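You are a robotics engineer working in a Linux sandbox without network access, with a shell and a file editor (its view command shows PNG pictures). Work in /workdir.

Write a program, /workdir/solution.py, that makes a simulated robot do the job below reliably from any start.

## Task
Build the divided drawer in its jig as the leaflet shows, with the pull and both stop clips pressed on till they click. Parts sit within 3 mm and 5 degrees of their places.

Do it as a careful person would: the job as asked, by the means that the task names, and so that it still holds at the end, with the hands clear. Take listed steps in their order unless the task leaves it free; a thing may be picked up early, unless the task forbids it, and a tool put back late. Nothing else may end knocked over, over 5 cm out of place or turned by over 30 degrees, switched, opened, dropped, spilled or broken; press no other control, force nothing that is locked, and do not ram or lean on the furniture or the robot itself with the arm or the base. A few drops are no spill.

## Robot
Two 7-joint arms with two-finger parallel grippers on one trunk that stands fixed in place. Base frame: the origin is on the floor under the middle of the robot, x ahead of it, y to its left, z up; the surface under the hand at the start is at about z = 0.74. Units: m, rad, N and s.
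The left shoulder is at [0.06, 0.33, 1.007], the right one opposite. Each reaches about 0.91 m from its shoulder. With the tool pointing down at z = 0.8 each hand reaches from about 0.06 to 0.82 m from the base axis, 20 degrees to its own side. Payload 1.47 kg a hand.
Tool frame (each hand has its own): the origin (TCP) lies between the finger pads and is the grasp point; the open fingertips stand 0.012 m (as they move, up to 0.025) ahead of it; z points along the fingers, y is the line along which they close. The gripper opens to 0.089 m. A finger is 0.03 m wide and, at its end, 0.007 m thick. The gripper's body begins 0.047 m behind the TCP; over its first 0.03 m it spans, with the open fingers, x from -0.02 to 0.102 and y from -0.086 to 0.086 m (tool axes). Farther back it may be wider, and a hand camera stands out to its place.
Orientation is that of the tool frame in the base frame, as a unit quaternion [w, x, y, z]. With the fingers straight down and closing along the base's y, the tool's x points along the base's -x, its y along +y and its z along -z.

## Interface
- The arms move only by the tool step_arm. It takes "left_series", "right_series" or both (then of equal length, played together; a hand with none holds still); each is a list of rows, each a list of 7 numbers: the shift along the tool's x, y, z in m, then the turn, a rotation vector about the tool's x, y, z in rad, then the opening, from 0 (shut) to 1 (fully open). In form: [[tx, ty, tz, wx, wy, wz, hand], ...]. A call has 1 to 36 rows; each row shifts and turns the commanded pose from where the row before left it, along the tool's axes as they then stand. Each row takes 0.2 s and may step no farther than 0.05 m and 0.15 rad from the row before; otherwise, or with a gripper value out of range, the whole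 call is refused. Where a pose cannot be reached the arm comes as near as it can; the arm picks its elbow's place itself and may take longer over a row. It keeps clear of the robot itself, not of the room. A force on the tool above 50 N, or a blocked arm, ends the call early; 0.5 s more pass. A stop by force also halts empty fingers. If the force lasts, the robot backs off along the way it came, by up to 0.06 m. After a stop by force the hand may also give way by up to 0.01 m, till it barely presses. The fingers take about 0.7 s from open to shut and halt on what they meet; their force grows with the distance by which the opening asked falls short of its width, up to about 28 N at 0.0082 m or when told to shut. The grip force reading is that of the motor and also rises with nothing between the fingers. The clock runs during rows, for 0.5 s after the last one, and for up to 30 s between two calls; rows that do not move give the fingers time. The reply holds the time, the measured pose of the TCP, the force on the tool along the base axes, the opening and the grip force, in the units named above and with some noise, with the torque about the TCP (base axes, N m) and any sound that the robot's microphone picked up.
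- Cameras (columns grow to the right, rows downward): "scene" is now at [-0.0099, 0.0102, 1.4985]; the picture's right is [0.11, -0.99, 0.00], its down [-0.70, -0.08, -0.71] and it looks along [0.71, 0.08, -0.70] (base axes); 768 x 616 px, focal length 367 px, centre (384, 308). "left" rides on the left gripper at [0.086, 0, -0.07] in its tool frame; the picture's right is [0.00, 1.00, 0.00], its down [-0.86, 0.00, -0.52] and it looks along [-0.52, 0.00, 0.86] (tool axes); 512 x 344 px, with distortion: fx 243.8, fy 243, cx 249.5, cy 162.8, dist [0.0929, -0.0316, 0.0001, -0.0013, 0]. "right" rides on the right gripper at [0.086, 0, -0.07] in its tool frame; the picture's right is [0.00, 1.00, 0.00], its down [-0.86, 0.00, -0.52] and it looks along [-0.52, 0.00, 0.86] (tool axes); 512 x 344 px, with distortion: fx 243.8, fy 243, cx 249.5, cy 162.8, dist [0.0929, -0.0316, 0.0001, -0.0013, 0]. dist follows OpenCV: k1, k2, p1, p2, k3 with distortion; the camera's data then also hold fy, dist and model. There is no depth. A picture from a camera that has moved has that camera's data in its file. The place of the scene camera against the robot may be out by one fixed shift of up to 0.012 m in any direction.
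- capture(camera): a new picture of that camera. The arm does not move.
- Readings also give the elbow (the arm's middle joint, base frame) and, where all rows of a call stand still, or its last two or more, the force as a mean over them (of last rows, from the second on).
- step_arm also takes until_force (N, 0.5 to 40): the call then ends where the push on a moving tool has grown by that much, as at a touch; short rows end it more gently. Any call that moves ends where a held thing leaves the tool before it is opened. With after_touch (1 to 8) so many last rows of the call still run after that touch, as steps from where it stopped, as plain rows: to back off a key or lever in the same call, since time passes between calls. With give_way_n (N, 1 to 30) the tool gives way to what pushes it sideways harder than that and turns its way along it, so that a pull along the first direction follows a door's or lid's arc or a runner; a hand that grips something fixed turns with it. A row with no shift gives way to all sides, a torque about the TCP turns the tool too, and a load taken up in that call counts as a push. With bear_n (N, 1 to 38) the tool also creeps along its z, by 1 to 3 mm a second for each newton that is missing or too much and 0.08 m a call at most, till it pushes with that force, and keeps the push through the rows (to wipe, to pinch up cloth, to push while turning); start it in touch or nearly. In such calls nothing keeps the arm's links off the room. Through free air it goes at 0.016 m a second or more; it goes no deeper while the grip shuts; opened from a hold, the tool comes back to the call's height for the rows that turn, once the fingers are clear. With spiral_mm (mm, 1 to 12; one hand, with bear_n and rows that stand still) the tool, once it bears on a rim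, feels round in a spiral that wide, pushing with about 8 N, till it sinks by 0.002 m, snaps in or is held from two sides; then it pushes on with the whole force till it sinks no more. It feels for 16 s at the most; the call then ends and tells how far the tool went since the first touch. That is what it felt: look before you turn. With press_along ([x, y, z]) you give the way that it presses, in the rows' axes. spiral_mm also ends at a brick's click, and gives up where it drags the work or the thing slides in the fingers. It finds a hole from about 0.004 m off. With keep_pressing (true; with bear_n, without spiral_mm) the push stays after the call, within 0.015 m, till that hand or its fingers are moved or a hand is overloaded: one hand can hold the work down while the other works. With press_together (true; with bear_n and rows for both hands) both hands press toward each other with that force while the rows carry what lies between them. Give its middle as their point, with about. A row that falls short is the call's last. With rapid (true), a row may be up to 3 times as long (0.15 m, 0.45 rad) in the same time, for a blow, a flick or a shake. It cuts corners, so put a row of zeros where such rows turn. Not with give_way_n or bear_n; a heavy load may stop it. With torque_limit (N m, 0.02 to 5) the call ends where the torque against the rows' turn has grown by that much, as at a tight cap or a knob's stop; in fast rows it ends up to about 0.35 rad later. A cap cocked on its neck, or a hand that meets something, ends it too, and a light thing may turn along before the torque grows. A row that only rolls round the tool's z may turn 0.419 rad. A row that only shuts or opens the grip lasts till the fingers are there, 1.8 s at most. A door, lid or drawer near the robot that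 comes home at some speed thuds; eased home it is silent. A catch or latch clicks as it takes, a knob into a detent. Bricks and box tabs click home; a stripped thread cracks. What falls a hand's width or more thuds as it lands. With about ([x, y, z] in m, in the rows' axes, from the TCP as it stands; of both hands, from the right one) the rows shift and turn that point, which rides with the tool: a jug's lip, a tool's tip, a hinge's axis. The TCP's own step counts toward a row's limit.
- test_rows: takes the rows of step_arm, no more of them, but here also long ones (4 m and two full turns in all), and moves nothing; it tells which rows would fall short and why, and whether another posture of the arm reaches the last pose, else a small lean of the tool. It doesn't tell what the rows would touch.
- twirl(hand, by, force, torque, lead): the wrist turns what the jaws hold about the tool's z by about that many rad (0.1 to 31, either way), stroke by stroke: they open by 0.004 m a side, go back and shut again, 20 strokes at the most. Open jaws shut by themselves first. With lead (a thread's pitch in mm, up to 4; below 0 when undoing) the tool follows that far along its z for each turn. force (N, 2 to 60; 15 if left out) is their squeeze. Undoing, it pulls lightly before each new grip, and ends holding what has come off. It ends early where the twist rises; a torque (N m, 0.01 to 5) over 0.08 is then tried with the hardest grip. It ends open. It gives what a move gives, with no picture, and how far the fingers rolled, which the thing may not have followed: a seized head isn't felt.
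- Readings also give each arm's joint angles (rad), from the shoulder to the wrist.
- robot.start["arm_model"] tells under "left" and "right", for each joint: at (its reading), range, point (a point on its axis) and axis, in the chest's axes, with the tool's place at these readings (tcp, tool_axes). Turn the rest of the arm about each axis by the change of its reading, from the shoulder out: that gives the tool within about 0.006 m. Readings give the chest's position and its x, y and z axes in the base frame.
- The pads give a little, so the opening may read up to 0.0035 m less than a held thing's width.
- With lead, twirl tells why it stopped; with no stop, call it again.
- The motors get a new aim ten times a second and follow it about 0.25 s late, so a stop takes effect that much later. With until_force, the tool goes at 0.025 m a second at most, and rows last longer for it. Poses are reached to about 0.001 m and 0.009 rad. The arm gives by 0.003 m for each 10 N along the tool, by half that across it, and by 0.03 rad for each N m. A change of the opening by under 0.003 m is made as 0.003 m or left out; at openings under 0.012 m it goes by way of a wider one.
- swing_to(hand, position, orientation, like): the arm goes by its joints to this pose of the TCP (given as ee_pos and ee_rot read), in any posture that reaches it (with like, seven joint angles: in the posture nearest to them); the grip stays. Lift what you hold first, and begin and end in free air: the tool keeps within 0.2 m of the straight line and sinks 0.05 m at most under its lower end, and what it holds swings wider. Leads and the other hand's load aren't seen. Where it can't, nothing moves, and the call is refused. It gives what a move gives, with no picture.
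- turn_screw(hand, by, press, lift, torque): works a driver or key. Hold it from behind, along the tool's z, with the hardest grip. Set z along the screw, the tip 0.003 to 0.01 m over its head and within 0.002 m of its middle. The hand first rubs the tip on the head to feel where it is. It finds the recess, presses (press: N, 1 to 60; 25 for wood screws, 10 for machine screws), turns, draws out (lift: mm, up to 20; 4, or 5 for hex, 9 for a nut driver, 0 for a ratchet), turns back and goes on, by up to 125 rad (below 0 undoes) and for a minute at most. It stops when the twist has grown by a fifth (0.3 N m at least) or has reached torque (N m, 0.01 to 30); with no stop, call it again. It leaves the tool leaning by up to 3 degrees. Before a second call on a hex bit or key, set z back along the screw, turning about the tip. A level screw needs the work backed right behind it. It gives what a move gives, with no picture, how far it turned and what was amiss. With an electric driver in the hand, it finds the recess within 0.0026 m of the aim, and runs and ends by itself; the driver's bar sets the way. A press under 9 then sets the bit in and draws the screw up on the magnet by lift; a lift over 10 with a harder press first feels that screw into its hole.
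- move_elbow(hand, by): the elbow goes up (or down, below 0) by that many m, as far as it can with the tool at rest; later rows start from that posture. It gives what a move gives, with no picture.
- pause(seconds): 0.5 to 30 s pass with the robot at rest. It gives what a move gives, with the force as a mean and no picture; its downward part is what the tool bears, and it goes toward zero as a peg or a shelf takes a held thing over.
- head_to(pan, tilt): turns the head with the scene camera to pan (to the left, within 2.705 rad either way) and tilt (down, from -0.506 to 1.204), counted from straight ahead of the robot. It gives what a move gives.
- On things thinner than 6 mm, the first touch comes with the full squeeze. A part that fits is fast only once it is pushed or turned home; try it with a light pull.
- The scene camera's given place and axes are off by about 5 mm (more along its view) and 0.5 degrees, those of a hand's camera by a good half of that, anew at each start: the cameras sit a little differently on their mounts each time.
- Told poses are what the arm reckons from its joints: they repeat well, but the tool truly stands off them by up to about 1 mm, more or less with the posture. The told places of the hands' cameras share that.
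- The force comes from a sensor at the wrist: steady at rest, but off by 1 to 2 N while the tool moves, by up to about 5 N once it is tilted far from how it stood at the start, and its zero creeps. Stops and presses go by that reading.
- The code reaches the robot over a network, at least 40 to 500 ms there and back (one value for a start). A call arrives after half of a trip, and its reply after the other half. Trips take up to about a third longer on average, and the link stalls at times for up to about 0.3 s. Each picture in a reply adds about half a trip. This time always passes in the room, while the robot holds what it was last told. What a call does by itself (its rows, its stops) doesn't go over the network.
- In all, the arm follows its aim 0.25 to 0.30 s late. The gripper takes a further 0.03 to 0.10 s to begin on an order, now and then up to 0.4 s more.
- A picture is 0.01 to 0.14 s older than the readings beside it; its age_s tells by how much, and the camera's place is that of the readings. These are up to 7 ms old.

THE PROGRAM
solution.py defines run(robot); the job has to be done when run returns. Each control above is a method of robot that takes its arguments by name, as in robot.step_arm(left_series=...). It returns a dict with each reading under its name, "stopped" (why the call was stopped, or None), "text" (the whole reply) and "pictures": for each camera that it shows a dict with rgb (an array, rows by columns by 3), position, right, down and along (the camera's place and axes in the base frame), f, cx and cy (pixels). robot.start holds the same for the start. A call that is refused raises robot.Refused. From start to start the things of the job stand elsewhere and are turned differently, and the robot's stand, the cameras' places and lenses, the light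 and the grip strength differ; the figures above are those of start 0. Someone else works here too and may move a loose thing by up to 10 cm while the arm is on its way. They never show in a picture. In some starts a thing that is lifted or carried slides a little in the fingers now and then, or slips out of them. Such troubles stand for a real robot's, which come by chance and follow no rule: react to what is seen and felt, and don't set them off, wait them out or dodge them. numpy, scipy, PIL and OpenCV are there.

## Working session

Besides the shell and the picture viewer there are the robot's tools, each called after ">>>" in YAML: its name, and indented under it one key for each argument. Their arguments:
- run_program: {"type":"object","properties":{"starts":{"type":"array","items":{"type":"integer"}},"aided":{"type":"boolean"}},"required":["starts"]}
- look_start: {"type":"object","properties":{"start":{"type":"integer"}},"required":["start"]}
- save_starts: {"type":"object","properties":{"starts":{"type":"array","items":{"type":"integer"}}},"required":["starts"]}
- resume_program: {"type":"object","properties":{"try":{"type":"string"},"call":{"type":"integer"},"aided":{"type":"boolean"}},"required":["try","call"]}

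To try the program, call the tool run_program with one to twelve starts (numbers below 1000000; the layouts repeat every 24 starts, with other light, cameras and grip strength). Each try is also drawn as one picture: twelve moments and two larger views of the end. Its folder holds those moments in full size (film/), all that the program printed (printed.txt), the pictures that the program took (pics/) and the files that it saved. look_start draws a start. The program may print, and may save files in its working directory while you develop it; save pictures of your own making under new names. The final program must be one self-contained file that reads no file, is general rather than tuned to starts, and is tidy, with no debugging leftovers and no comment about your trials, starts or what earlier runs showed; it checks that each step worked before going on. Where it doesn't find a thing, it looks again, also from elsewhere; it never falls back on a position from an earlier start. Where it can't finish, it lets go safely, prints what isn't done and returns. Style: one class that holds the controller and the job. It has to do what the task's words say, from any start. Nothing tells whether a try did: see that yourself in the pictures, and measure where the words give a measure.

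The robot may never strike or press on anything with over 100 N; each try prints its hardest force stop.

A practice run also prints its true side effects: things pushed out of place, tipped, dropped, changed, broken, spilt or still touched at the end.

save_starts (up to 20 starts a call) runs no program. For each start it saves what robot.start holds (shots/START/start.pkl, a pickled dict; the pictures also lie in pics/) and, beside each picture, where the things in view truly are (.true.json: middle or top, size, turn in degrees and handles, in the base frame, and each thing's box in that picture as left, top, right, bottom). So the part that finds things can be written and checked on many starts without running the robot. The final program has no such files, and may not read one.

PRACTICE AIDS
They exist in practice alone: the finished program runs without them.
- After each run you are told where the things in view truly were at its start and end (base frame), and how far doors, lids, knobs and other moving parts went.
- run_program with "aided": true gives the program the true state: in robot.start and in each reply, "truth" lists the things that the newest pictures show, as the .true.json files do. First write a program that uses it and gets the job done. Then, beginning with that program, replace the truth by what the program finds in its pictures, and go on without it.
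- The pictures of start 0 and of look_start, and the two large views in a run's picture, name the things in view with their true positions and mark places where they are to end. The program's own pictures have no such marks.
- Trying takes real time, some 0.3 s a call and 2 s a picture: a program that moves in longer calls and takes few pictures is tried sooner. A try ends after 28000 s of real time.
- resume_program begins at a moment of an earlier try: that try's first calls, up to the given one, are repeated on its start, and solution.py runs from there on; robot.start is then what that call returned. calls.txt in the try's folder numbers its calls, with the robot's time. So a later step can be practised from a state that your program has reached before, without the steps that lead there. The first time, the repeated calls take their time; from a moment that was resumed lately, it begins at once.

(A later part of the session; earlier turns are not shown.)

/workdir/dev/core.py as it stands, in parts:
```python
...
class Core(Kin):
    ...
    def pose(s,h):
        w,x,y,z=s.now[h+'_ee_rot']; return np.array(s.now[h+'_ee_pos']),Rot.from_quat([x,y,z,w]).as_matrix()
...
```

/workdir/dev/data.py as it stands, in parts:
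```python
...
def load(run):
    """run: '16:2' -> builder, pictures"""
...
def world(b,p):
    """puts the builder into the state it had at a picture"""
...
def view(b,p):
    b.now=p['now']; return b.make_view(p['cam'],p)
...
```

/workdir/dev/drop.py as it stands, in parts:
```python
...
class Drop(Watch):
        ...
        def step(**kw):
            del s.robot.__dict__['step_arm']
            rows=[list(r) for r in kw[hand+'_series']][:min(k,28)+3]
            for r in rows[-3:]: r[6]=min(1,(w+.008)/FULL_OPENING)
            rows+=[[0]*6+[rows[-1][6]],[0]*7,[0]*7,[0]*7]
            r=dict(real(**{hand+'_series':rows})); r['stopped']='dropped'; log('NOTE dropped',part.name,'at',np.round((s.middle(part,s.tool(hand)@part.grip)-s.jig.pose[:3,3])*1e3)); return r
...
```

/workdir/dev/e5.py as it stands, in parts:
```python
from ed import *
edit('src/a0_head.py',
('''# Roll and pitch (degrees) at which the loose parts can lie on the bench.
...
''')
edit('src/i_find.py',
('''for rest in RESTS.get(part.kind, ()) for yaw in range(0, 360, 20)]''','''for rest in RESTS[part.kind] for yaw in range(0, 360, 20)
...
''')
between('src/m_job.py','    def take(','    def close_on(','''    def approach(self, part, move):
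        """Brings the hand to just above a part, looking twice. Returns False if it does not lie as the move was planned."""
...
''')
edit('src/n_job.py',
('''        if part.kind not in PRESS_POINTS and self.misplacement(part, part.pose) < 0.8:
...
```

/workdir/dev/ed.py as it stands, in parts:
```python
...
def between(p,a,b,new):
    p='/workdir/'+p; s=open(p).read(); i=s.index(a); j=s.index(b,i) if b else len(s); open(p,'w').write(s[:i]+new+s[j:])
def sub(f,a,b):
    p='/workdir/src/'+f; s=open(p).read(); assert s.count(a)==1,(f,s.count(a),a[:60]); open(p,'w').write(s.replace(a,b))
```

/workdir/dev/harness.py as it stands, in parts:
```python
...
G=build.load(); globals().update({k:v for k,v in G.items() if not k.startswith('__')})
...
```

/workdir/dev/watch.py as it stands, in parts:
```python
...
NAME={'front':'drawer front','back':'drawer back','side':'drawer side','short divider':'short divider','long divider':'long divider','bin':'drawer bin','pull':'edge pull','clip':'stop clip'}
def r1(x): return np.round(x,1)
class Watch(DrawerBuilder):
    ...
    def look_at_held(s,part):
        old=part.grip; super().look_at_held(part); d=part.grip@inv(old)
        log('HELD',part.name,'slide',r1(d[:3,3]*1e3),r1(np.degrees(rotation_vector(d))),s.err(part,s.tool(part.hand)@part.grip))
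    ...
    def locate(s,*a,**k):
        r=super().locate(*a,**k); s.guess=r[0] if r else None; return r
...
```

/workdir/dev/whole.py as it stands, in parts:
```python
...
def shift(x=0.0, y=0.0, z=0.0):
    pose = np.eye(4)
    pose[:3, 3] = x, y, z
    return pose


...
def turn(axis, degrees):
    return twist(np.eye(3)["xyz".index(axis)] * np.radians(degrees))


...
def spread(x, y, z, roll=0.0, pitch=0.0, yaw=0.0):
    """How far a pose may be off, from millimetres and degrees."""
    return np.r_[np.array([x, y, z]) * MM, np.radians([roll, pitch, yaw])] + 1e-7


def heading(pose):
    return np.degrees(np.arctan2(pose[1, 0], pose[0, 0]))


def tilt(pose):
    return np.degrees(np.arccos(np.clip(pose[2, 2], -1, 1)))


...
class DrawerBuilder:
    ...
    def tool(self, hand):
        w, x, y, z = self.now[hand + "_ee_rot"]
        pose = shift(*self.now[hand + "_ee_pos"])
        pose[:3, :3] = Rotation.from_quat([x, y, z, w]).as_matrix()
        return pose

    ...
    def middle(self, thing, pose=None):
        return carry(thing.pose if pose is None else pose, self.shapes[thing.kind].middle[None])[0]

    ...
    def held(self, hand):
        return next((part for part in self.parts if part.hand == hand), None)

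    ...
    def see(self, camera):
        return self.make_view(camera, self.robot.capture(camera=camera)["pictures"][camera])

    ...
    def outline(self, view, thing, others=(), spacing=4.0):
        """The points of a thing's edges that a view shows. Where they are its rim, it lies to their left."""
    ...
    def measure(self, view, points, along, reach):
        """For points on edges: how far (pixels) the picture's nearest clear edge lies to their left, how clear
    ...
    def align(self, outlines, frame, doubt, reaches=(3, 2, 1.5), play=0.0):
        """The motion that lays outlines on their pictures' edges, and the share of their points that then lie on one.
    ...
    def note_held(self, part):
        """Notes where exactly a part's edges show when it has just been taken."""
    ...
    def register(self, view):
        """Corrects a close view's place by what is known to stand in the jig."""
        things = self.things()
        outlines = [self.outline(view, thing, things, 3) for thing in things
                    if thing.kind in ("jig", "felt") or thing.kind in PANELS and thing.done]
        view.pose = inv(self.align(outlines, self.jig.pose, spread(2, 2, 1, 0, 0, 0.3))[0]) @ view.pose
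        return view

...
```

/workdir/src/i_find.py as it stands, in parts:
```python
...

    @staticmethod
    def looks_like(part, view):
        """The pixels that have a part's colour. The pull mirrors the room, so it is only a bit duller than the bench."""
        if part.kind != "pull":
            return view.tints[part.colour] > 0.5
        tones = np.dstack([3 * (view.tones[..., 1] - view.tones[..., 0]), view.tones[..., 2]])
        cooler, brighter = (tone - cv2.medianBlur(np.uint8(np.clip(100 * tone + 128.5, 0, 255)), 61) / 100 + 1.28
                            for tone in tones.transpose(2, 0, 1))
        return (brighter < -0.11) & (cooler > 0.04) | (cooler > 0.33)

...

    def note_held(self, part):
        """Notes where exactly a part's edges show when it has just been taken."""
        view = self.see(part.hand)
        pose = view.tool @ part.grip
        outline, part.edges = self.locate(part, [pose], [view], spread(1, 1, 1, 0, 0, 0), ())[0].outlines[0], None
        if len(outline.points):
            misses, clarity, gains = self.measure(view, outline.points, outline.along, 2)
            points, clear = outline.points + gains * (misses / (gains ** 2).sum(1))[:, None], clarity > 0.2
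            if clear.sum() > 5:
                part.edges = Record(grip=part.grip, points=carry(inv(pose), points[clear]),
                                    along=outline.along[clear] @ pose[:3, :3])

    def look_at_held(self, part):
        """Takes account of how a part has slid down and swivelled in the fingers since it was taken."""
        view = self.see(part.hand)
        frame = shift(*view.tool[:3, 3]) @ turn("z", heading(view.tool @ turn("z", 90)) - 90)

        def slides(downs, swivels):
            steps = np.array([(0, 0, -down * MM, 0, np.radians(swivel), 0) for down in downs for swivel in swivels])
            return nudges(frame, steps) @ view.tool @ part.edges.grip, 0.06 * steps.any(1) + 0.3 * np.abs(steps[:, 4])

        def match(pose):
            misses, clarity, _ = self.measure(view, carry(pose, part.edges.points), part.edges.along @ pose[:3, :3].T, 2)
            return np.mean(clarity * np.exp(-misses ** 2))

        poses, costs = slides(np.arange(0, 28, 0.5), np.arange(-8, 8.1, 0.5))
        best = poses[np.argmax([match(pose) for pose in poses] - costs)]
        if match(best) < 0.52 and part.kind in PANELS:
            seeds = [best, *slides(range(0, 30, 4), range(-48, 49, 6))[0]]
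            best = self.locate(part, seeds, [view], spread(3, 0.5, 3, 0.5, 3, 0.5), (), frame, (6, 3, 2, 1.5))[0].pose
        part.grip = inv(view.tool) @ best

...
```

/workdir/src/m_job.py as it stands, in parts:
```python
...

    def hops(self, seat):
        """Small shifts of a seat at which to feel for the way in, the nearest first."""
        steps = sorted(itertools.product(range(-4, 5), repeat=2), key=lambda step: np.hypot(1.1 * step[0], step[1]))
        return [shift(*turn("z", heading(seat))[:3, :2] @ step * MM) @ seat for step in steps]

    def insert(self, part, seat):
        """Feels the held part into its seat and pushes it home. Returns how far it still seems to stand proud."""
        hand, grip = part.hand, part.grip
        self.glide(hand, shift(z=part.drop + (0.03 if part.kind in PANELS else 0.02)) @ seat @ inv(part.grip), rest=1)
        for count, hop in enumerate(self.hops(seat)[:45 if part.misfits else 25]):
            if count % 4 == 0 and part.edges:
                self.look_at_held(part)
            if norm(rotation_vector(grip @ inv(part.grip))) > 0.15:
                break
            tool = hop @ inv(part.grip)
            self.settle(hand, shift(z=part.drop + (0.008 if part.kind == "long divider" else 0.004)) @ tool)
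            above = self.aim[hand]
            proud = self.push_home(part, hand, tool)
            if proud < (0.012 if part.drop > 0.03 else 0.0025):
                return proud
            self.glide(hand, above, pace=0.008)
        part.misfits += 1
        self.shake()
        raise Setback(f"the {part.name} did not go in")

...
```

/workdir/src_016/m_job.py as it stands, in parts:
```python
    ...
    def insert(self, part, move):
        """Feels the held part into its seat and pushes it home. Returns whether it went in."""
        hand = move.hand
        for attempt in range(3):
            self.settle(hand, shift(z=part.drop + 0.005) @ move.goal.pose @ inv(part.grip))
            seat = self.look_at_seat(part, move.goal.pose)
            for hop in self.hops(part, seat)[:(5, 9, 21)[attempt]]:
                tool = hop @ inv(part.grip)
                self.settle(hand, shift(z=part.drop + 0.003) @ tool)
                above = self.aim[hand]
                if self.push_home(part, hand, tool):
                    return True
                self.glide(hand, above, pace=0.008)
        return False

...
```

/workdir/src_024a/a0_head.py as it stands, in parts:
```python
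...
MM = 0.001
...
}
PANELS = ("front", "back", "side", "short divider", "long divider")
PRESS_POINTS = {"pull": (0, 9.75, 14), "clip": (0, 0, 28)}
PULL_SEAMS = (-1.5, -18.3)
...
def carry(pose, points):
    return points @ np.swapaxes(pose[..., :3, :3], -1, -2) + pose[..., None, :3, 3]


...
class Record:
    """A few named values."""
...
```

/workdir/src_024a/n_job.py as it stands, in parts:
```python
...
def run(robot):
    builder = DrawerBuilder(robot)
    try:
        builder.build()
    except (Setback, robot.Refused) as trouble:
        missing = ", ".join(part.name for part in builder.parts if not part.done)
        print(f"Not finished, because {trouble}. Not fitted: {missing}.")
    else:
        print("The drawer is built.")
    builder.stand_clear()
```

```bash
cd /workdir/dev; ls -d ../runs/*/pics.pkl | tr '\n' ' '; cat > reg.py <<'EOF'
"""dev only: does registering the view at the seat shrink the held part's error against the drawer?"""
from data import *
from watch import NAME
R=[]
for run in sys.argv[2:]:
    b,P=load(run); first=False
    bot=np.mean([t['centre'] for p in P for t in p['truth'] or () if t['name']=='drawer bottom'],0)
    for i,p in enumerate(P):
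        tag=p['tag'].split(' <')[0]
        if not tag.startswith(('note_held','look_at_held')): continue
        world(b,p); b.mounts=dict(p['mounts']); part=next(q for q in b.parts if q.name==tag.split(':')[1]); b.see=lambda h:view(b,p)
        if tag.startswith('note'): b.note_held(part); first=True; continue
        if not part.edges or not first: continue
        first=False; b.look_at_held(part); v=view(b,p); old=v.pose; T=v.tool@part.grip; c=b.middle(part,T)
        t=min((t for t in p['truth'] if t['name']==NAME[part.kind]),key=lambda t:norm(t['centre']-c))
        rel=(t['centre']-bot)[:2]; J=b.jig.pose[:2,3]
        D=b.register(v).pose@inv(old); c2=b.middle(part,D@T)
        e0=(rel-(c[:2]-J))*1e3; e1=(rel-(c2[:2]-J))*1e3
        R.append((run,i,part.kind,e0,e1)); print(run,i,'%-7s'%part.kind[:6],e0.round(1),e1.round(1),'dz %.1f yaw %.2f'%((c2-c)[2]*1e3,heading(D)),flush=True)
pickle.dump(R,open(sys.argv[1],'wb'))
EOF
(python3 reg.py /tmp/r0.pkl 23:204 23:201 23:206 > /tmp/h0.txt 2>&1 & python3 reg.py /tmp/r1.pkl 23:209 23:207 23:208 > /tmp/h1.txt 2>&1; wait); cat /tmp/h0.txt /tmp/h1.txt | cut -c1-80 | awk 'NR%1==0' | head -90; python3 -c "
import pickle,numpy as np
R=pickle.load(open('/tmp/r0.pkl','rb'))+pickle.load(open('/tmp/r1.pkl','rb'))
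for k in {r[2] for r in R}: print(k,*[np.sqrt(np.mean([r[j]**2 for r in R if r[2]==k],0)).round(2) for j in(3,4)])"
```

```text
../runs/004_start1/pics.pkl ../runs/005_start1/pics.pkl ../runs/006_start1/pics.pkl ../runs/007_start13/pics.pkl ../runs/009_start1/pics.pkl ../runs/010_start1/pics.pkl ../runs/012_start1/pics.pkl ../runs/012_start9/pics.pkl ../runs/013_start10/pics.pkl ../runs/015_start13/pics.pkl ../runs/015_start18/pics.pkl ../runs/015_start3/pics.pkl ../runs/015_start9/pics.pkl ../runs/016_start11/pics.pkl ../runs/016_start13/pics.pkl ../runs/016_start19/pics.pkl ../runs/016_start2/pics.pkl ../runs/016_start20/pics.pkl ../runs/016_start21/pics.pkl ../runs/016_start4/pics.pkl ../runs/016_start8/pics.pkl ../runs/017_start13/pics.pkl ../runs/017_start20/pics.pkl ../runs/017_start9/pics.pkl ../runs/018_start13/pics.pkl ../runs/018_start20/pics.pkl ../runs/018_start9/pics.pkl ../runs/019_start0/pics.pkl ../runs/019_start1/pics.pkl ../runs/019_start10/pics.pkl ../runs/019_start20/pics.pkl ../runs/019_start7/pics.pkl ../runs/020_start38/pics.pkl ../runs/020_start39/pics.pkl ../runs/020_start40/pics.pkl ../runs/020_start41/pics.pkl ../runs/020_start46/pics.pkl ../runs/020_start47/pics.pkl ../runs/023_start201/pics.pkl ../runs/023_start204/pics.pkl ../runs/023_start206/pics.pkl ../runs/023_start207/pics.pkl ../runs/023_start208/pics.pkl ../runs/023_start209/pics.pkl 23:204 37 back    [3.4 0.5] [3.7 1.2] dz -2.1 yaw 0.19
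23:204 45 front   [0.8 2.4] [2.2 4.2] dz 2.3 yaw 0.07
23:204 54 side    [ 1.2 -0. ] [ 2.  -0.3] dz -0.0 yaw 0.31
23:204 76 back    [-0.4  1.8] [-2.8  4. ] dz 3.9 yaw -0.03
23:204 82 side    [-2.2  0.7] [-3.1 -0.8] dz 1.0 yaw -0.26
23:204 92 side    [-0.5  0. ] [-0.1  0.2] dz 0.3 yaw -0.01
23:204 101 short   [ 1.  -0.4] [ 0.8 -0.7] dz -0.1 yaw -0.06
23:204 110 short   [0.9 0.7] [0.3 1.5] dz 0.2 yaw 0.24
23:204 119 long d  [0.7 3.5] [-0.8  2.2] dz 0.4 yaw 0.10
23:204 128 long d  [0.5 1.9] [-1.   1.4] dz -0.0 yaw 0.07
23:204 139 bin     [0.6 1.1] [ 0.2 -0.5] dz -0.3 yaw 0.02
23:204 145 bin     [ 1.  -0.3] [0.6 0. ] dz 0.0 yaw -0.04
23:204 151 bin     [1.7 0. ] [1.4 0.4] dz 0.1 yaw -0.05
23:204 157 pull    [-0.2 -0.9] [-0.7 -0.3] dz 0.3 yaw -0.04
23:204 169 clip    [-0.4  1. ] [-0.8 -0.2] dz 0.1 yaw -0.06
23:201 37 back    [-0.3 -0.7] [ 0.9 -0.7] dz 0.8 yaw 0.07
23:201 43 front   [-0.3 -0.3] [1.1 1. ] dz 1.3 yaw 0.12
23:201 53 side    [0.7 0.3] [-0.1  0.4] dz 0.9 yaw -0.15
23:201 59 side    [-1.5 -0.1] [-1.4 -0.4] dz 0.4 yaw 0.04
23:201 65 short   [0.7 0.3] [0.5 0.6] dz 0.9 yaw 0.27
23:201 71 short   [-0.9 -1.2] [-0.3  0.4] dz 0.4 yaw 0.01
23:201 77 long d  [-1.  -0.6] [0.6 0.5] dz 0.6 yaw 0.10
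23:201 83 long d  [-0.5 -2.5] [ 0.9 -1.6] dz 0.5 yaw 0.06
23:201 89 bin     [0.7 0.2] [ 0.5 -0. ] dz -0.1 yaw 0.01
23:201 95 bin     [0.9 0.1] [0.7 0.3] dz 0.8 yaw -0.09
23:201 104 bin     [ 1.3 -0.3] [ 1.3 -0.4] dz 1.1 yaw -0.08
23:201 110 pull    [-0.7 -0.7] [-0.7 -1.8] dz 0.3 yaw -0.13
23:206 40 back    [-0.6 -1.6] [ 0.5 -1.8] dz -0.0 yaw 0.14
23:206 58 front   [-0.6 -1.1] [ 0.5 -0.9] dz 0.4 yaw -0.33
23:206 67 side    [-0.6  0.4] [-0.2  1.1] dz 0.3 yaw 0.06
23:206 76 side    [-1.6  0.1] [-1.1 -0.6] dz 1.0 yaw 0.14
23:206 85 short   [ 0.2 -1.9] [ 0.2 -0.9] dz 0.6 yaw 0.40
23:206 94 short   [ 0.3 -1.8] [ 0.8 -1.2] dz -0.1 yaw 0.09
23:206 103 long d  [-1.  -1.7] [ 0.  -0.6] dz 0.8 yaw -0.09
23:206 112 long d  [-1.  -0.5] [0.1 0.8] dz 0.7 yaw -0.12
23:206 118 bin     [-1.8 -0.2] [-1.8 -1. ] dz 0.2 yaw 0.14
23:206 141 bin     [2.7 0.3] [ 1.6 -0.2] dz 0.7 yaw 0.22
23:206 147 bin     [ 0.4 -0.2] [ 1.4 -1.1] dz 1.6 yaw 0.13
23:206 153 pull    [-1.1 -2. ] [ 0.  -1.4] dz 1.3 yaw -0.25
23:206 171 clip    [-0.6 -1.5] [-0.9 -0.8] dz 1.2 yaw -0.18
23:206 189 clip    [ 1.3 -0. ] [-0.3 -0.5] dz 1.7 yaw 0.29
23:209 37 back    [-0.4 -0.2] [ 0.3 -0.3] dz -0.7 yaw -0.19
23:209 44 front   [-0.5  2.3] [0.7 2.8] dz 0.9 yaw 0.10
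23:209 62 front   [0.3 0.3] [-0.3 -1.2] dz -0.1 yaw -0.18
23:209 71 side    [0.3 1. ] [-0.9  1.7] dz 0.7 yaw -0.12
23:209 80 side    [-0.2  0.5] [-0.7  0.5] dz -0.0 yaw -0.01
23:209 89 short   [1.  1.3] [1.6 1.4] dz 0.1 yaw -0.09
23:209 98 short   [-0.6  0.1] [-0.2  0.8] dz -0.2 yaw -0.08
23:209 107 long d  [-0.8  0.1] [1.2 0.4] dz 0.2 yaw -0.07
23:209 116 long d  [-0.3  1.8] [1.1 2. ] dz 0.5 yaw -0.06
23:209 122 bin     [2.5 1.3] [1. 2.] dz 0.2 yaw 0.02
23:209 128 bin     [2.  0.8] [0.9 1.2] dz 0.1 yaw 0.03
23:209 143 bin     [2.9 1.1] [1.2 1.3] dz 0.2 yaw 0.08
23:209 149 pull    [1.4 0.4] [0.6 0.8] dz 0.8 yaw 0.01
23:209 173 clip    [2.1 1.1] [0.8 1.4] dz 0.7 yaw 0.00
23:209 185 clip    [2.  0.9] [0.2 1.2] dz 0.6 yaw 0.04
23:207 40 back    [ 0.5 -1.9] [ 0.4 -0.2] dz 0.0 yaw -0.10
23:207 46 front   [ 0.2 -1.8] [0.7 0.8] dz 0.5 yaw 0.06
23:207 52 side    [ 2.9 -0.8] [2.9 0. ] dz 1.2 yaw -0.09
23:207 58 side    [ 0.8 -0.2] [-0.1  0.5] dz -0.2 yaw 0.13
23:207 64 short   [2.  0.2] [1.7 1.2] dz -0.1 yaw -0.04
23:207 70 short   [ 1.9 -1.2] [1.3 0.7] dz 0.1 yaw -0.07
23:207 76 long d  [ 1. -1.] [1.6 0.3] dz 0.4 yaw -0.02
23:207 82 long d  [ 0.4 -0.9] [ 0.9 -0.1] dz 0.3 yaw -0.01
23:207 91 bin     [ 2.8 -0.5] [2.1 0.4] dz -0.4 yaw -0.01
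23:207 100 bin     [ 3.5 -0.4] [2.4 0.6] dz -0.3 yaw -0.06
23:207 106 bin     [ 1.2 -0.1] [ 0.5 -0.1] dz -0.3 yaw -0.02
23:207 121 pull    [ 0.7 -1.2] [ 0.6 -1.2] dz -1.0 yaw -0.09
23:207 133 clip    [ 2.  -0.5] [1.4 0.5] dz -0.2 yaw 0.03
23:207 145 clip    [ 1.5 -0.6] [ 0.7 -0.4] dz -0.1 yaw -0.06
23:208 37 back    [0.9 1.9] [0.3 0.3] dz 1.4 yaw 0.05
23:208 46 front   [1.1 2.4] [0.3 0.7] dz -0.0 yaw -0.03
23:208 55 side    [-0.5 -0.2] [-0.1  0.1] dz 1.3 yaw -0.07
23:208 61 side    [ 2.1 -0.5] [ 1.8 -0.7] dz 1.5 yaw -0.11
23:208 67 short   [ 0.5 -0.3] [ 0.3 -0.1] dz 1.2 yaw -0.07
23:208 73 short   [-1.1  0.3] [-0.9  0.4] dz 1.3 yaw 0.01
23:208 79 long d  [0.4 4. ] [0. 3.] dz 1.3 yaw 0.09
23:208 101 long d  [1.3 2.1] [1.1 2. ] dz 0.6 yaw -0.15
23:208 107 bin     [ 0.  -0.2] [ 0.3 -0.3] dz 1.3 yaw -0.02
23:208 113 bin     [0.7 0.3] [0.7 0.6] dz 0.9 yaw -0.14
23:208 119 bin     [0.8 0.5] [0.4 0.7] dz 0.8 yaw 0.16
23:208 125 pull    [0.4 0.1] [-0.2  0.2] dz -0.4 yaw -0.09
23:208 143 clip    [-0.7 -0.3] [-0.6  0.3] dz 1.7 yaw -0.18
23:208 151 clip    [-0.4  0.3] [-0.2  0. ] dz 1.6 yaw 0.10
23:208 315 clip    [0.2 0.6] [-0.7  0.4] dz 1.2 yaw -0.07
clip [1.32 0.8 ] [0.75 0.7 ]
short divider [1.08 1.02] [0.91 0.92]
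side [1.41 0.46] [1.49 0.7 ]
bin [1.81 0.57] [1.23 0.8 ]
back [1.39 1.43] [1.82 1.74]
long divider [0.82 2.07] [0.93 1.52]
pull [0.84 1.1 ] [0.55 1.12]
front [0.62 1.75] [1.03 2.06]
```

```bash
cd /workdir/dev; cat > reg2.py <<'EOF'
"""dev only: does the close view of a part that has just been grasped improve its grip?"""
from data import *
from watch import NAME
R=[]
for run in sys.argv[2:]:
    try: b,P=load(run)
    except Exception as e: print(run,e); continue
    first=False
    bot=np.mean([t['centre'] for p in P for t in p['truth'] or () if t['name']=='drawer bottom'],0)
    for i,p in enumerate(P):
        tag=p['tag'].split(' <')[0]
        if not tag.startswith(('note_held','look_at_held')): continue
        world(b,p); b.mounts=dict(p['mounts']); part=next(q for q in b.parts if q.name==tag.split(':')[1]); v=view(b,p)
        if tag.startswith('note'):
            g0=part.grip; pose=v.tool@g0; G=[g0]
            for d in (spread(3,1,0,0,0,0),spread(3,1,1,0,0,0)):
                g=b.locate(part,[pose],[v],d,())[0]; m=b.align([b.outline(v,g,(),2)],g.frame,d,(2,1.5),0)[0]
                d=inv(pose)@m@g.pose; G.append(g0@shift(d[0,3],d[1,3],0))
            first=True; continue
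        if not first: continue
        first=False; c=b.middle(part,v.tool@g0)
        t=min((t for t in p['truth'] if t['name']==NAME[part.kind]),key=lambda t:norm(t['centre']-c))
        if abs(t['centre'][2]-c[2])>.003 or abs(t['tilt']-tilt(v.tool@g0))>1.6: continue
        rel=(t['centre']-bot)[:2]; J=b.jig.pose[:2,3]; S=turn('z',heading(v.tool@g0))[:2,:2]
        E=[(rel-(b.middle(part,v.tool@g)[:2]-J))@S*1e3 for g in G]
        R.append((run,i,part.kind,*E))
        if part.kind in('front','back','long divider','side'): print(run,i,'%-7s'%part.kind[:6],*[e.round(1) for e in E],flush=True)
pickle.dump(R,open(sys.argv[1],'wb'))
EOF
(python3 reg2.py /tmp/r0.pkl 23:204 23:201 23:206 20:38 20:39 20:40 19:0 19:1 19:10 > /tmp/h0.txt 2>&1 & python3 reg2.py /tmp/r1.pkl 23:209 23:207 23:208 20:41 20:46 19:20 19:7 > /tmp/h1.txt 2>&1; wait); cat /tmp/h0.txt /tmp/h1.txt | cut -c1-80 | grep -v "side\|long d" | head -50; python3 -c "
import pickle,numpy as np
R=pickle.load(open('/tmp/r0.pkl','rb'))+pickle.load(open('/tmp/r1.pkl','rb'))
for k in {r[2] for r in R}: print(k,sum(r[2]==k for r in R),*[np.sqrt(np.mean([r[j]**2 for r in R if r[2]==k],0)).round(2) for j in(3,4,5)],'mean',*[np.mean([r[j] for r in R if r[2]==k],0).round(2) for j in(3,4,5)])"
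```

```text
23:204 76 back    [1.8 0.4] [1.3 0.8] [1.3 0.8]
23:201 37 back    [-0.7  0.3] [-0.9  0.9] [-0.9  0.9]
23:201 43 front   [ 0.3 -0.3] [ 0.6 -1.3] [ 0.9 -1.3]
23:206 58 front   [ 1.1 -0.5] [ 1.1 -1.4] [ 0.6 -1.4]
20:38 37 back    [ 0.8 -0.1] [0.3 0.2] [0.2 0.2]
20:39 40 back    [ 1.4 -1.2] [ 1.4 -2.2] [ 1.4 -2.2]
20:39 46 front   [-1.   1.6] [-1.2  2.9] [-0.7  2.9]
20:40 37 back    [-1.8  1.5] [-1.5  2.4] [-1.6  2.4]
20:40 43 front   [ 0.8 -0.4] [0.2 0.4] [0.2 0.4]
19:0 66 back    [ 1.2 -0.3] [ 0.4 -1.8] [ 0.3 -1.8]
19:0 72 front   [1.1 0.5] [ 0.6 -1. ] [ 0.5 -1. ]
19:1 57 front   [-0.8  0.5] [-0.5 -0.6] [-0.7 -0.6]
19:10 37 back    [-2.7  0.5] [-2.1 -0.3] [-1.8 -0.3]
19:10 56 front   [ 0.3 -0.7] [ 0.9 -0.4] [ 0.3 -0.4]
23:209 37 back    [-0.2  0.4] [-1.   1.4] [-0.9  1.4]
23:209 44 front   [-2.3 -0.4] [-0.9 -1.8] [-1.5 -1.8]
23:209 62 front   [-0.3  0.3] [-0.3  1.7] [0.2 1.7]
23:207 40 back    [-1.9 -0.5] [-1.4  0.4] [-1.5  0.4]
23:207 46 front   [1.8 0.2] [ 2.6 -1. ] [ 1.9 -1. ]
23:208 37 back    [ 1.6 -0.9] [ 1.  -1.3] [ 0.7 -1.3]
23:208 46 front   [-2.4  1.1] [-1.4  1.9] [-1.   1.9]
20:41 37 back    [-0.1 -0.6] [-0.2  0. ] [-0.2  0. ]
20:41 56 front   [ 1.9 -0.1] [1.7 1. ] [1.3 0.9]
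20:46 42 front   [ 0.6 -0.5] [ 0.9 -1.8] [ 0.6 -1.8]
19:20 57 back    [0.9 0.1] [0.9 0.1] [0.9 0.1]
19:20 75 front   [ 0.5 -0.9] [ 0.  -0.9] [ 0.1 -0.9]
19:7 77 back    [-1.5  0.1] [-0.8 -0.3] [-0.7 -0.3]
clip 22 [0.71 1.31] [1.18 1.31] [1.07 2.39] mean [ 0.11 -0.45] [ 0.21 -0.39] [ 0.23 -0.64]
pull 13 [1.14 0.93] [1.52 1.08] [1.87 1.06] mean [0.81 0.19] [1.12 0.21] [1.66 0.21]
back 13 [1.46 0.67] [1.13 1.22] [1.08 1.22] mean [-0.1  -0.01] [-0.2   0.02] [-0.21  0.03]
long divider 28 [5.46 0.84] [5.49 1.31] [5.45 1.31] mean [-1.65  0.21] [-1.72  0.36] [-1.55  0.36]
short divider 28 [1.07 0.83] [1.35 1.02] [1.15 1.01] mean [0.02 0.11] [0.18 0.19] [0.17 0.19]
front 14 [1.3 0.7] [1.11 1.46] [0.89 1.45] mean [0.11 0.03] [ 0.31 -0.17] [ 0.19 -0.18]
side 34 [1.32 0.8 ] [1.41 1.36] [1.43 1.36] mean [-0.1  -0.35] [-0.29 -0.51] [-0.18 -0.52]
bin 40 [0.66 1.53] [0.86 1.64] [0.99 2.05] mean [ 0.16 -0.01] [ 0.21 -0.02] [ 0.26 -0.02]
```

```bash
cd /workdir; python3 - <<'EOF'
import sys; sys.path.insert(0,'dev')
from ed import *
sub('a0_head.py','''PANELS = ("front", "back", "side", "short divider", "long divider")
''','''WALLS = ("front", "back")
PANELS = WALLS + ("side", "short divider", "long divider")
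''')
between('src/i_find.py','    def note_held(self, part):','    def look_at_held(self','''    def note_held(self, part):
        """Notes where exactly a part's edges show when it has just been taken. A wall's slots tell where it is held."""
        view, wall = self.see(part.hand), part.kind in WALLS
        guess = self.locate(part, [view.tool @ part.grip], [view], spread(3 if wall else 1, 1, 1), ())[0]
        if wall:
            part.grip = part.grip @ shift((inv(view.tool @ part.grip) @ guess.pose)[0, 3])
        pose, outline, part.edges = view.tool @ part.grip, guess.outlines[0], None
        if len(outline.points):
            misses, clarity, gains = self.measure(view, outline.points, outline.along, 2)
            points, clear = outline.points + gains * (misses / (gains ** 2).sum(1))[:, None], clarity > 0.2
            if clear.sum() > 5:
                part.edges = Record(grip=part.grip, points=carry(inv(pose), points[clear]),
                                    along=outline.along[clear] @ pose[:3, :3])

''')
between('src/m_job.py','    def hops(self, seat):','    def insert(self','''    @staticmethod
    def hops(part, seat):
        """Small shifts of a seat at which to feel for the way in, the nearest first. A wall has more play lengthwise."""
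        steps = sorted(itertools.product(range(-4, 5), repeat=2), key=lambda step: np.hypot(1.1 * step[0], step[1]))
        if part.kind in WALLS:
            steps = [(1.5 * along, across) for across, along in steps]
        return [shift(*turn("z", heading(seat))[:3, :2] @ step * MM) @ seat for step in steps]

''')
sub('m_job.py','self.hops(seat)','self.hops(part, seat)')
sub('n_job.py','''    except (Setback, robot.Refused) as trouble:
        missing''','''    except Exception as trouble:
        missing''')
EOF
python3 dev/build.py; cd dev; python3 reg.py /tmp/r0.pkl 23:209 23:208 | grep "front\|back"; cd ..; cp -r src src_024; sh dev/loader.sh watch; cat solution.py; rm -rf src_024a; df -h /workdir | tail -1
```

```text
23:209 37 back    [-0.4 -0.9] [ 0.3 -1. ] dz -0.7 yaw -0.19
23:209 44 front   [-0.5  1.5] [0.7 2. ] dz 0.9 yaw 0.10
23:209 62 front   [ 0.3 -0.2] [-0.3 -1.7] dz -0.1 yaw -0.18
23:208 37 back    [0.9 1. ] [ 0.3 -0.6] dz 1.4 yaw 0.05
23:208 46 front   [1.1 1. ] [ 0.3 -0.7] dz -0.0 yaw -0.03
import sys; sys.path.insert(0,"/workdir/dev")
from watch import run
/dev/vda        252G  6.3G   75G   8% /
```

>>> run_program:
  starts: [210,211,212,213,214,215]
  aided: true

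```text
start 210: the program ran to its end; ended at 1663 s after 818 calls; force stops 0; side effects: none; picture: runs/024_start210/film.png
truly, at the start (base frame, m): drawer front middle [0.65, 0.295, 0.778], turned 0.0 degrees; drawer back middle [0.65, 0.245, 0.778], turned 0.0 degrees; drawer side middle [0.66, -0.388, 0.774], turned 0.0 degrees; short divider middle [0.655, 0.102, 0.765], turned 0.0 degrees; long divider middle [0.65, 0.195, 0.765], turned 0.0 degrees; drawer side middle [0.66, -0.435, 0.774], turned 0.0 degrees; short divider middle [0.655, -0.342, 0.765], turned 0.0 degrees; long divider middle [0.65, 0.148, 0.765], turned 0.0 degrees; drawer bin middle [0.925, -0.34, 0.762], turned 176.0 degrees; drawer bin middle [0.754, -0.514, 0.762], turned 177.0 degrees; drawer bin middle [0.874, -0.588, 0.762], turned -163.0 degrees; stop clip middle [0.649, -0.3, 0.75], turned 86.0 degrees; stop clip middle [0.518, -0.278, 0.75], turned 105.0 degrees; edge pull middle [0.501, -0.453, 0.747], turned -12.0 degrees; drawer bottom middle [0.66, -0.12, 0.747], turned -90.0 degrees; drawer leaflet middle [0.957, -0.015, 0.873], turned -83.0 degrees
truly, at the end (base frame, m): drawer front middle [0.563, -0.12, 0.781], turned -90.0 degrees; drawer back middle [0.757, -0.12, 0.781], turned -90.0 degrees; drawer side middle [0.66, 0.014, 0.784], turned 0.0 degrees; short divider middle [0.66, -0.076, 0.775], turned 0.0 degrees; long divider middle [0.691, -0.12, 0.775], turned -90.0 degrees; drawer side middle [0.66, -0.254, 0.784], turned 180.0 degrees; short divider middle [0.66, -0.164, 0.775], turned 0.0 degrees; long divider middle [0.629, -0.12, 0.775], turned 90.0 degrees; drawer bin middle [0.724, -0.031, 0.776], turned 90.0 degrees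; drawer bin middle [0.723, -0.118, 0.776], turned -90.0 degrees; drawer bin middle [0.724, -0.206, 0.776], turned -90.0 degrees; stop clip middle [0.757, -0.21, 0.815], turned -90.0 degrees; stop clip middle [0.757, -0.03, 0.815], turned -90.0 degrees; edge pull middle [0.553, -0.12, 0.808], turned -90.0 degrees
built

start 211: the program ran to its end; ended at 1636 s after 849 calls; force stops 0; side effects: none; picture: runs/024_start211/film.png
truly, at the start (base frame, m): drawer front middle [0.7, 0.395, 0.778], turned 0.0 degrees; drawer back middle [0.7, 0.345, 0.778], turned 0.0 degrees; drawer side middle [0.71, -0.288, 0.774], turned 0.0 degrees; short divider middle [0.705, 0.202, 0.765], turned 0.0 degrees; long divider middle [0.7, 0.295, 0.765], turned 0.0 degrees; drawer side middle [0.71, -0.335, 0.774], turned 0.0 degrees; short divider middle [0.705, -0.242, 0.765], turned 0.0 degrees; long divider middle [0.7, 0.248, 0.765], turned 0.0 degrees; drawer bin middle [0.874, -0.179, 0.762], turned 111.0 degrees; drawer bin middle [0.629, -0.437, 0.762], turned 114.0 degrees; drawer bin middle [0.91, -0.326, 0.762], turned -143.0 degrees; stop clip middle [0.519, -0.406, 0.75], turned -143.0 degrees; stop clip middle [0.53, -0.246, 0.75], turned -9.0 degrees; edge pull middle [0.809, -0.452, 0.747], turned 19.0 degrees; drawer bottom middle [0.71, -0.02, 0.747], turned -90.0 degrees
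truly, at the end (base frame, m): drawer front middle [0.613, -0.02, 0.781], turned -90.0 degrees; drawer back middle [0.807, -0.02, 0.781], turned -90.0 degrees; drawer side middle [0.71, 0.114, 0.784], turned 0.0 degrees; short divider middle [0.711, 0.025, 0.775], turned 0.0 degrees; long divider middle [0.68, -0.019, 0.775], turned -90.0 degrees; drawer side middle [0.71, -0.154, 0.784], turned 180.0 degrees; short divider middle [0.711, -0.063, 0.775], turned 0.0 degrees; long divider middle [0.742, -0.02, 0.775], turned -90.0 degrees; drawer bin middle [0.774, 0.067, 0.776], turned 90.0 degrees; drawer bin middle [0.774, -0.019, 0.776], turned 90.0 degrees; drawer bin middle [0.774, -0.107, 0.776], turned -90.0 degrees; stop clip middle [0.807, -0.11, 0.815], turned 90.0 degrees; stop clip middle [0.807, 0.07, 0.815], turned -90.0 degrees; edge pull middle [0.604, -0.02, 0.808], turned -90.0 degrees
built

start 212: the program ran to its end; ended at 1809 s after 810 calls; force stops 0; side effects: none; picture: runs/024_start212/film.png
truly, at the start (base frame, m): drawer front middle [0.55, 0.445, 0.778], turned 0.0 degrees; drawer back middle [0.55, 0.395, 0.778], turned 0.0 degrees; drawer side middle [0.56, -0.238, 0.774], turned 0.0 degrees; short divider middle [0.555, 0.252, 0.765], turned 0.0 degrees; long divider middle [0.55, 0.345, 0.765], turned 0.0 degrees; drawer side middle [0.56, -0.285, 0.774], turned 0.0 degrees; short divider middle [0.555, -0.192, 0.765], turned 0.0 degrees; long divider middle [0.55, 0.298, 0.765], turned 0.0 degrees; drawer bin middle [0.737, -0.455, 0.762], turned 73.0 degrees; drawer bin middle [0.79, -0.182, 0.762], turned -53.0 degrees; drawer bin middle [0.815, -0.342, 0.762], turned 109.0 degrees; stop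 clip middle [0.658, -0.41, 0.75], turned 50.0 degrees; stop clip middle [0.376, -0.463, 0.75], turned -13.0 degrees; edge pull middle [0.394, -0.366, 0.747], turned -36.0 degrees; drawer bottom middle [0.56, 0.03, 0.747], turned -90.0 degrees
truly, at the end (base frame, m): drawer front middle [0.463, 0.03, 0.781], turned -90.0 degrees; drawer back middle [0.657, 0.03, 0.781], turned -90.0 degrees; drawer side middle [0.561, 0.164, 0.784], turned 0.0 degrees; short divider middle [0.561, 0.074, 0.775], turned 0.0 degrees; long divider middle [0.592, 0.03, 0.775], turned -90.0 degrees; drawer side middle [0.561, -0.104, 0.784], turned -180.0 degrees; short divider middle [0.561, -0.014, 0.775], turned 0.0 degrees; long divider middle [0.529, 0.029, 0.775], turned -90.0 degrees; drawer bin middle [0.624, 0.119, 0.776], turned 90.0 degrees; drawer bin middle [0.624, 0.031, 0.776], turned -90.0 degrees; drawer bin middle [0.624, -0.056, 0.776], turned 90.0 degrees; stop clip middle [0.657, 0.12, 0.815], turned -90.0 degrees; stop clip middle [0.657, -0.06, 0.815], turned -90.0 degrees; edge pull middle [0.454, 0.03, 0.808], turned -90.0 degrees
built

start 213: the program ran to its end; ended at 1535 s after 795 calls; force stops 0; side effects: none; picture: runs/024_start213/film.png
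truly, at the start (base frame, m): drawer front middle [0.65, 0.395, 0.778], turned 0.0 degrees; drawer back middle [0.65, 0.345, 0.778], turned 0.0 degrees; drawer side middle [0.66, -0.288, 0.774], turned 0.0 degrees; short divider middle [0.655, 0.202, 0.765], turned 0.0 degrees; long divider middle [0.65, 0.295, 0.765], turned 0.0 degrees; drawer side middle [0.66, -0.335, 0.774], turned 0.0 degrees; short divider middle [0.655, -0.242, 0.765], turned 0.0 degrees; long divider middle [0.65, 0.248, 0.765], turned 0.0 degrees; drawer bin middle [0.828, -0.282, 0.762], turned 71.0 degrees; drawer bin middle [0.483, -0.22, 0.762], turned 170.0 degrees; drawer bin middle [0.557, -0.43, 0.762], turned 64.0 degrees; stop clip middle [0.747, -0.201, 0.751], turned -105.0 degrees; stop clip middle [0.47, -0.422, 0.75], turned -79.0 degrees; edge pull middle [0.72, -0.445, 0.747], turned -104.0 degrees; drawer bottom middle [0.66, -0.02, 0.747], turned -90.0 degrees
truly, at the end (base frame, m): drawer front middle [0.563, -0.02, 0.781], turned -90.0 degrees; drawer back middle [0.757, -0.02, 0.781], turned -90.0 degrees; drawer side middle [0.66, 0.114, 0.784], turned 0.0 degrees; short divider middle [0.66, 0.025, 0.775], turned 0.0 degrees; long divider middle [0.691, -0.019, 0.775], turned -90.0 degrees; drawer side middle [0.66, -0.154, 0.784], turned 180.0 degrees; short divider middle [0.66, -0.063, 0.775], turned 0.0 degrees; long divider middle [0.629, -0.019, 0.775], turned -90.0 degrees; drawer bin middle [0.723, 0.068, 0.776], turned 90.0 degrees; drawer bin middle [0.724, -0.02, 0.776], turned -90.0 degrees; drawer bin middle [0.724, -0.107, 0.776], turned 90.0 degrees; stop clip middle [0.757, 0.07, 0.815], turned 90.0 degrees; stop clip middle [0.757, -0.11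, 0.815], turned 90.0 degrees; edge pull middle [0.553, -0.02, 0.808], turned -90.0 degrees
built

start 214: the program ran to its end; ended at 1789 s after 760 calls; force stops 0; side effects: none; picture: runs/024_start214/film.png
truly, at the start (base frame, m): drawer front middle [0.45, 0.445, 0.778], turned 0.0 degrees; drawer back middle [0.45, 0.395, 0.778], turned 0.0 degrees; drawer side middle [0.46, -0.238, 0.774], turned 0.0 degrees; short divider middle [0.455, 0.252, 0.765], turned 0.0 degrees; long divider middle [0.45, 0.345, 0.765], turned 0.0 degrees; drawer side middle [0.46, -0.285, 0.774], turned 0.0 degrees; short divider middle [0.455, -0.192, 0.765], turned 0.0 degrees; long divider middle [0.45, 0.298, 0.765], turned 0.0 degrees; drawer bin middle [0.643, -0.299, 0.762], turned -59.0 degrees; drawer bin middle [0.651, -0.507, 0.762], turned -71.0 degrees; drawer bin middle [0.454, -0.394, 0.762], turned -12.0 degrees; stop clip middle [0.267, 0.064, 0.75], turned -45.0 degrees; stop clip middle [0.418, -0.505, 0.75], turned 124.0 degrees; edge pull middle [0.302, -0.415, 0.747], turned -51.0 degrees; drawer bottom middle [0.46, 0.03, 0.747], turned -90.0 degrees
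truly, at the end (base frame, m): drawer front middle [0.363, 0.03, 0.781], turned -90.0 degrees; drawer back middle [0.557, 0.03, 0.781], turned -90.0 degrees; drawer side middle [0.46, 0.164, 0.784], turned 0.0 degrees; short divider middle [0.46, 0.074, 0.775], turned 0.0 degrees; long divider middle [0.491, 0.03, 0.775], turned -90.0 degrees; drawer side middle [0.46, -0.104, 0.784], turned 180.0 degrees; short divider middle [0.46, -0.014, 0.775], turned 0.0 degrees; long divider middle [0.429, 0.029, 0.775], turned -90.0 degrees; drawer bin middle [0.523, 0.117, 0.776], turned -90.0 degrees; drawer bin middle [0.523, 0.029, 0.776], turned -90.0 degrees; drawer bin middle [0.522, -0.059, 0.776], turned 90.0 degrees; stop clip middle [0.557, 0.12, 0.815], turned 91.0 degrees; stop clip middle [0.557, -0.06, 0.815], turned 90.0 degrees; edge pull middle [0.353, 0.03, 0.808], turned -90.0 degrees
built

start 215: the program ran to its end; ended at 1521 s after 745 calls; force stops 0; side effects: none; picture: runs/024_start215/film.png
truly, at the start (base frame, m): drawer front middle [0.6, 0.345, 0.778], turned 0.0 degrees; drawer back middle [0.6, 0.295, 0.778], turned 0.0 degrees; drawer side middle [0.61, -0.338, 0.774], turned 0.0 degrees; short divider middle [0.605, 0.152, 0.765], turned 0.0 degrees; long divider middle [0.6, 0.245, 0.765], turned 0.0 degrees; drawer side middle [0.61, -0.385, 0.774], turned 0.0 degrees; short divider middle [0.605, -0.292, 0.765], turned 0.0 degrees; long divider middle [0.6, 0.198, 0.765], turned 0.0 degrees; drawer bin middle [0.788, -0.437, 0.762], turned -65.0 degrees; drawer bin middle [0.426, -0.256, 0.762], turned 15.0 degrees; drawer bin middle [0.76, -0.558, 0.762], turned -7.0 degrees; stop clip middle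 [0.422, -0.11, 0.75], turned -41.0 degrees; stop clip middle [0.52, -0.44, 0.75], turned 18.0 degrees; edge pull middle [0.537, -0.565, 0.747], turned -32.0 degrees; drawer bottom middle [0.61, -0.07, 0.747], turned -90.0 degrees
truly, at the end (base frame, m): drawer front middle [0.513, -0.07, 0.781], turned -90.0 degrees; drawer back middle [0.707, -0.07, 0.781], turned -90.0 degrees; drawer side middle [0.61, 0.064, 0.784], turned 0.0 degrees; short divider middle [0.61, -0.026, 0.775], turned 0.0 degrees; long divider middle [0.641, -0.07, 0.775], turned -90.0 degrees; drawer side middle [0.61, -0.204, 0.784], turned -180.0 degrees; short divider middle [0.61, -0.114, 0.775], turned 0.0 degrees; long divider middle [0.579, -0.07, 0.775], turned -90.0 degrees; drawer bin middle [0.674, 0.019, 0.776], turned -90.0 degrees; drawer bin middle [0.673, -0.07, 0.776], turned 90.0 degrees; drawer bin middle [0.674, -0.158, 0.776], turned 90.0 degrees; stop clip middle [0.707, 0.02, 0.815], turned 90.0 degrees; stop clip middle [0.707, -0.16, 0.815], turned -90.0 degrees; edge pull middle [0.503, -0.07, 0.808], turned -90.0 degrees
built
```

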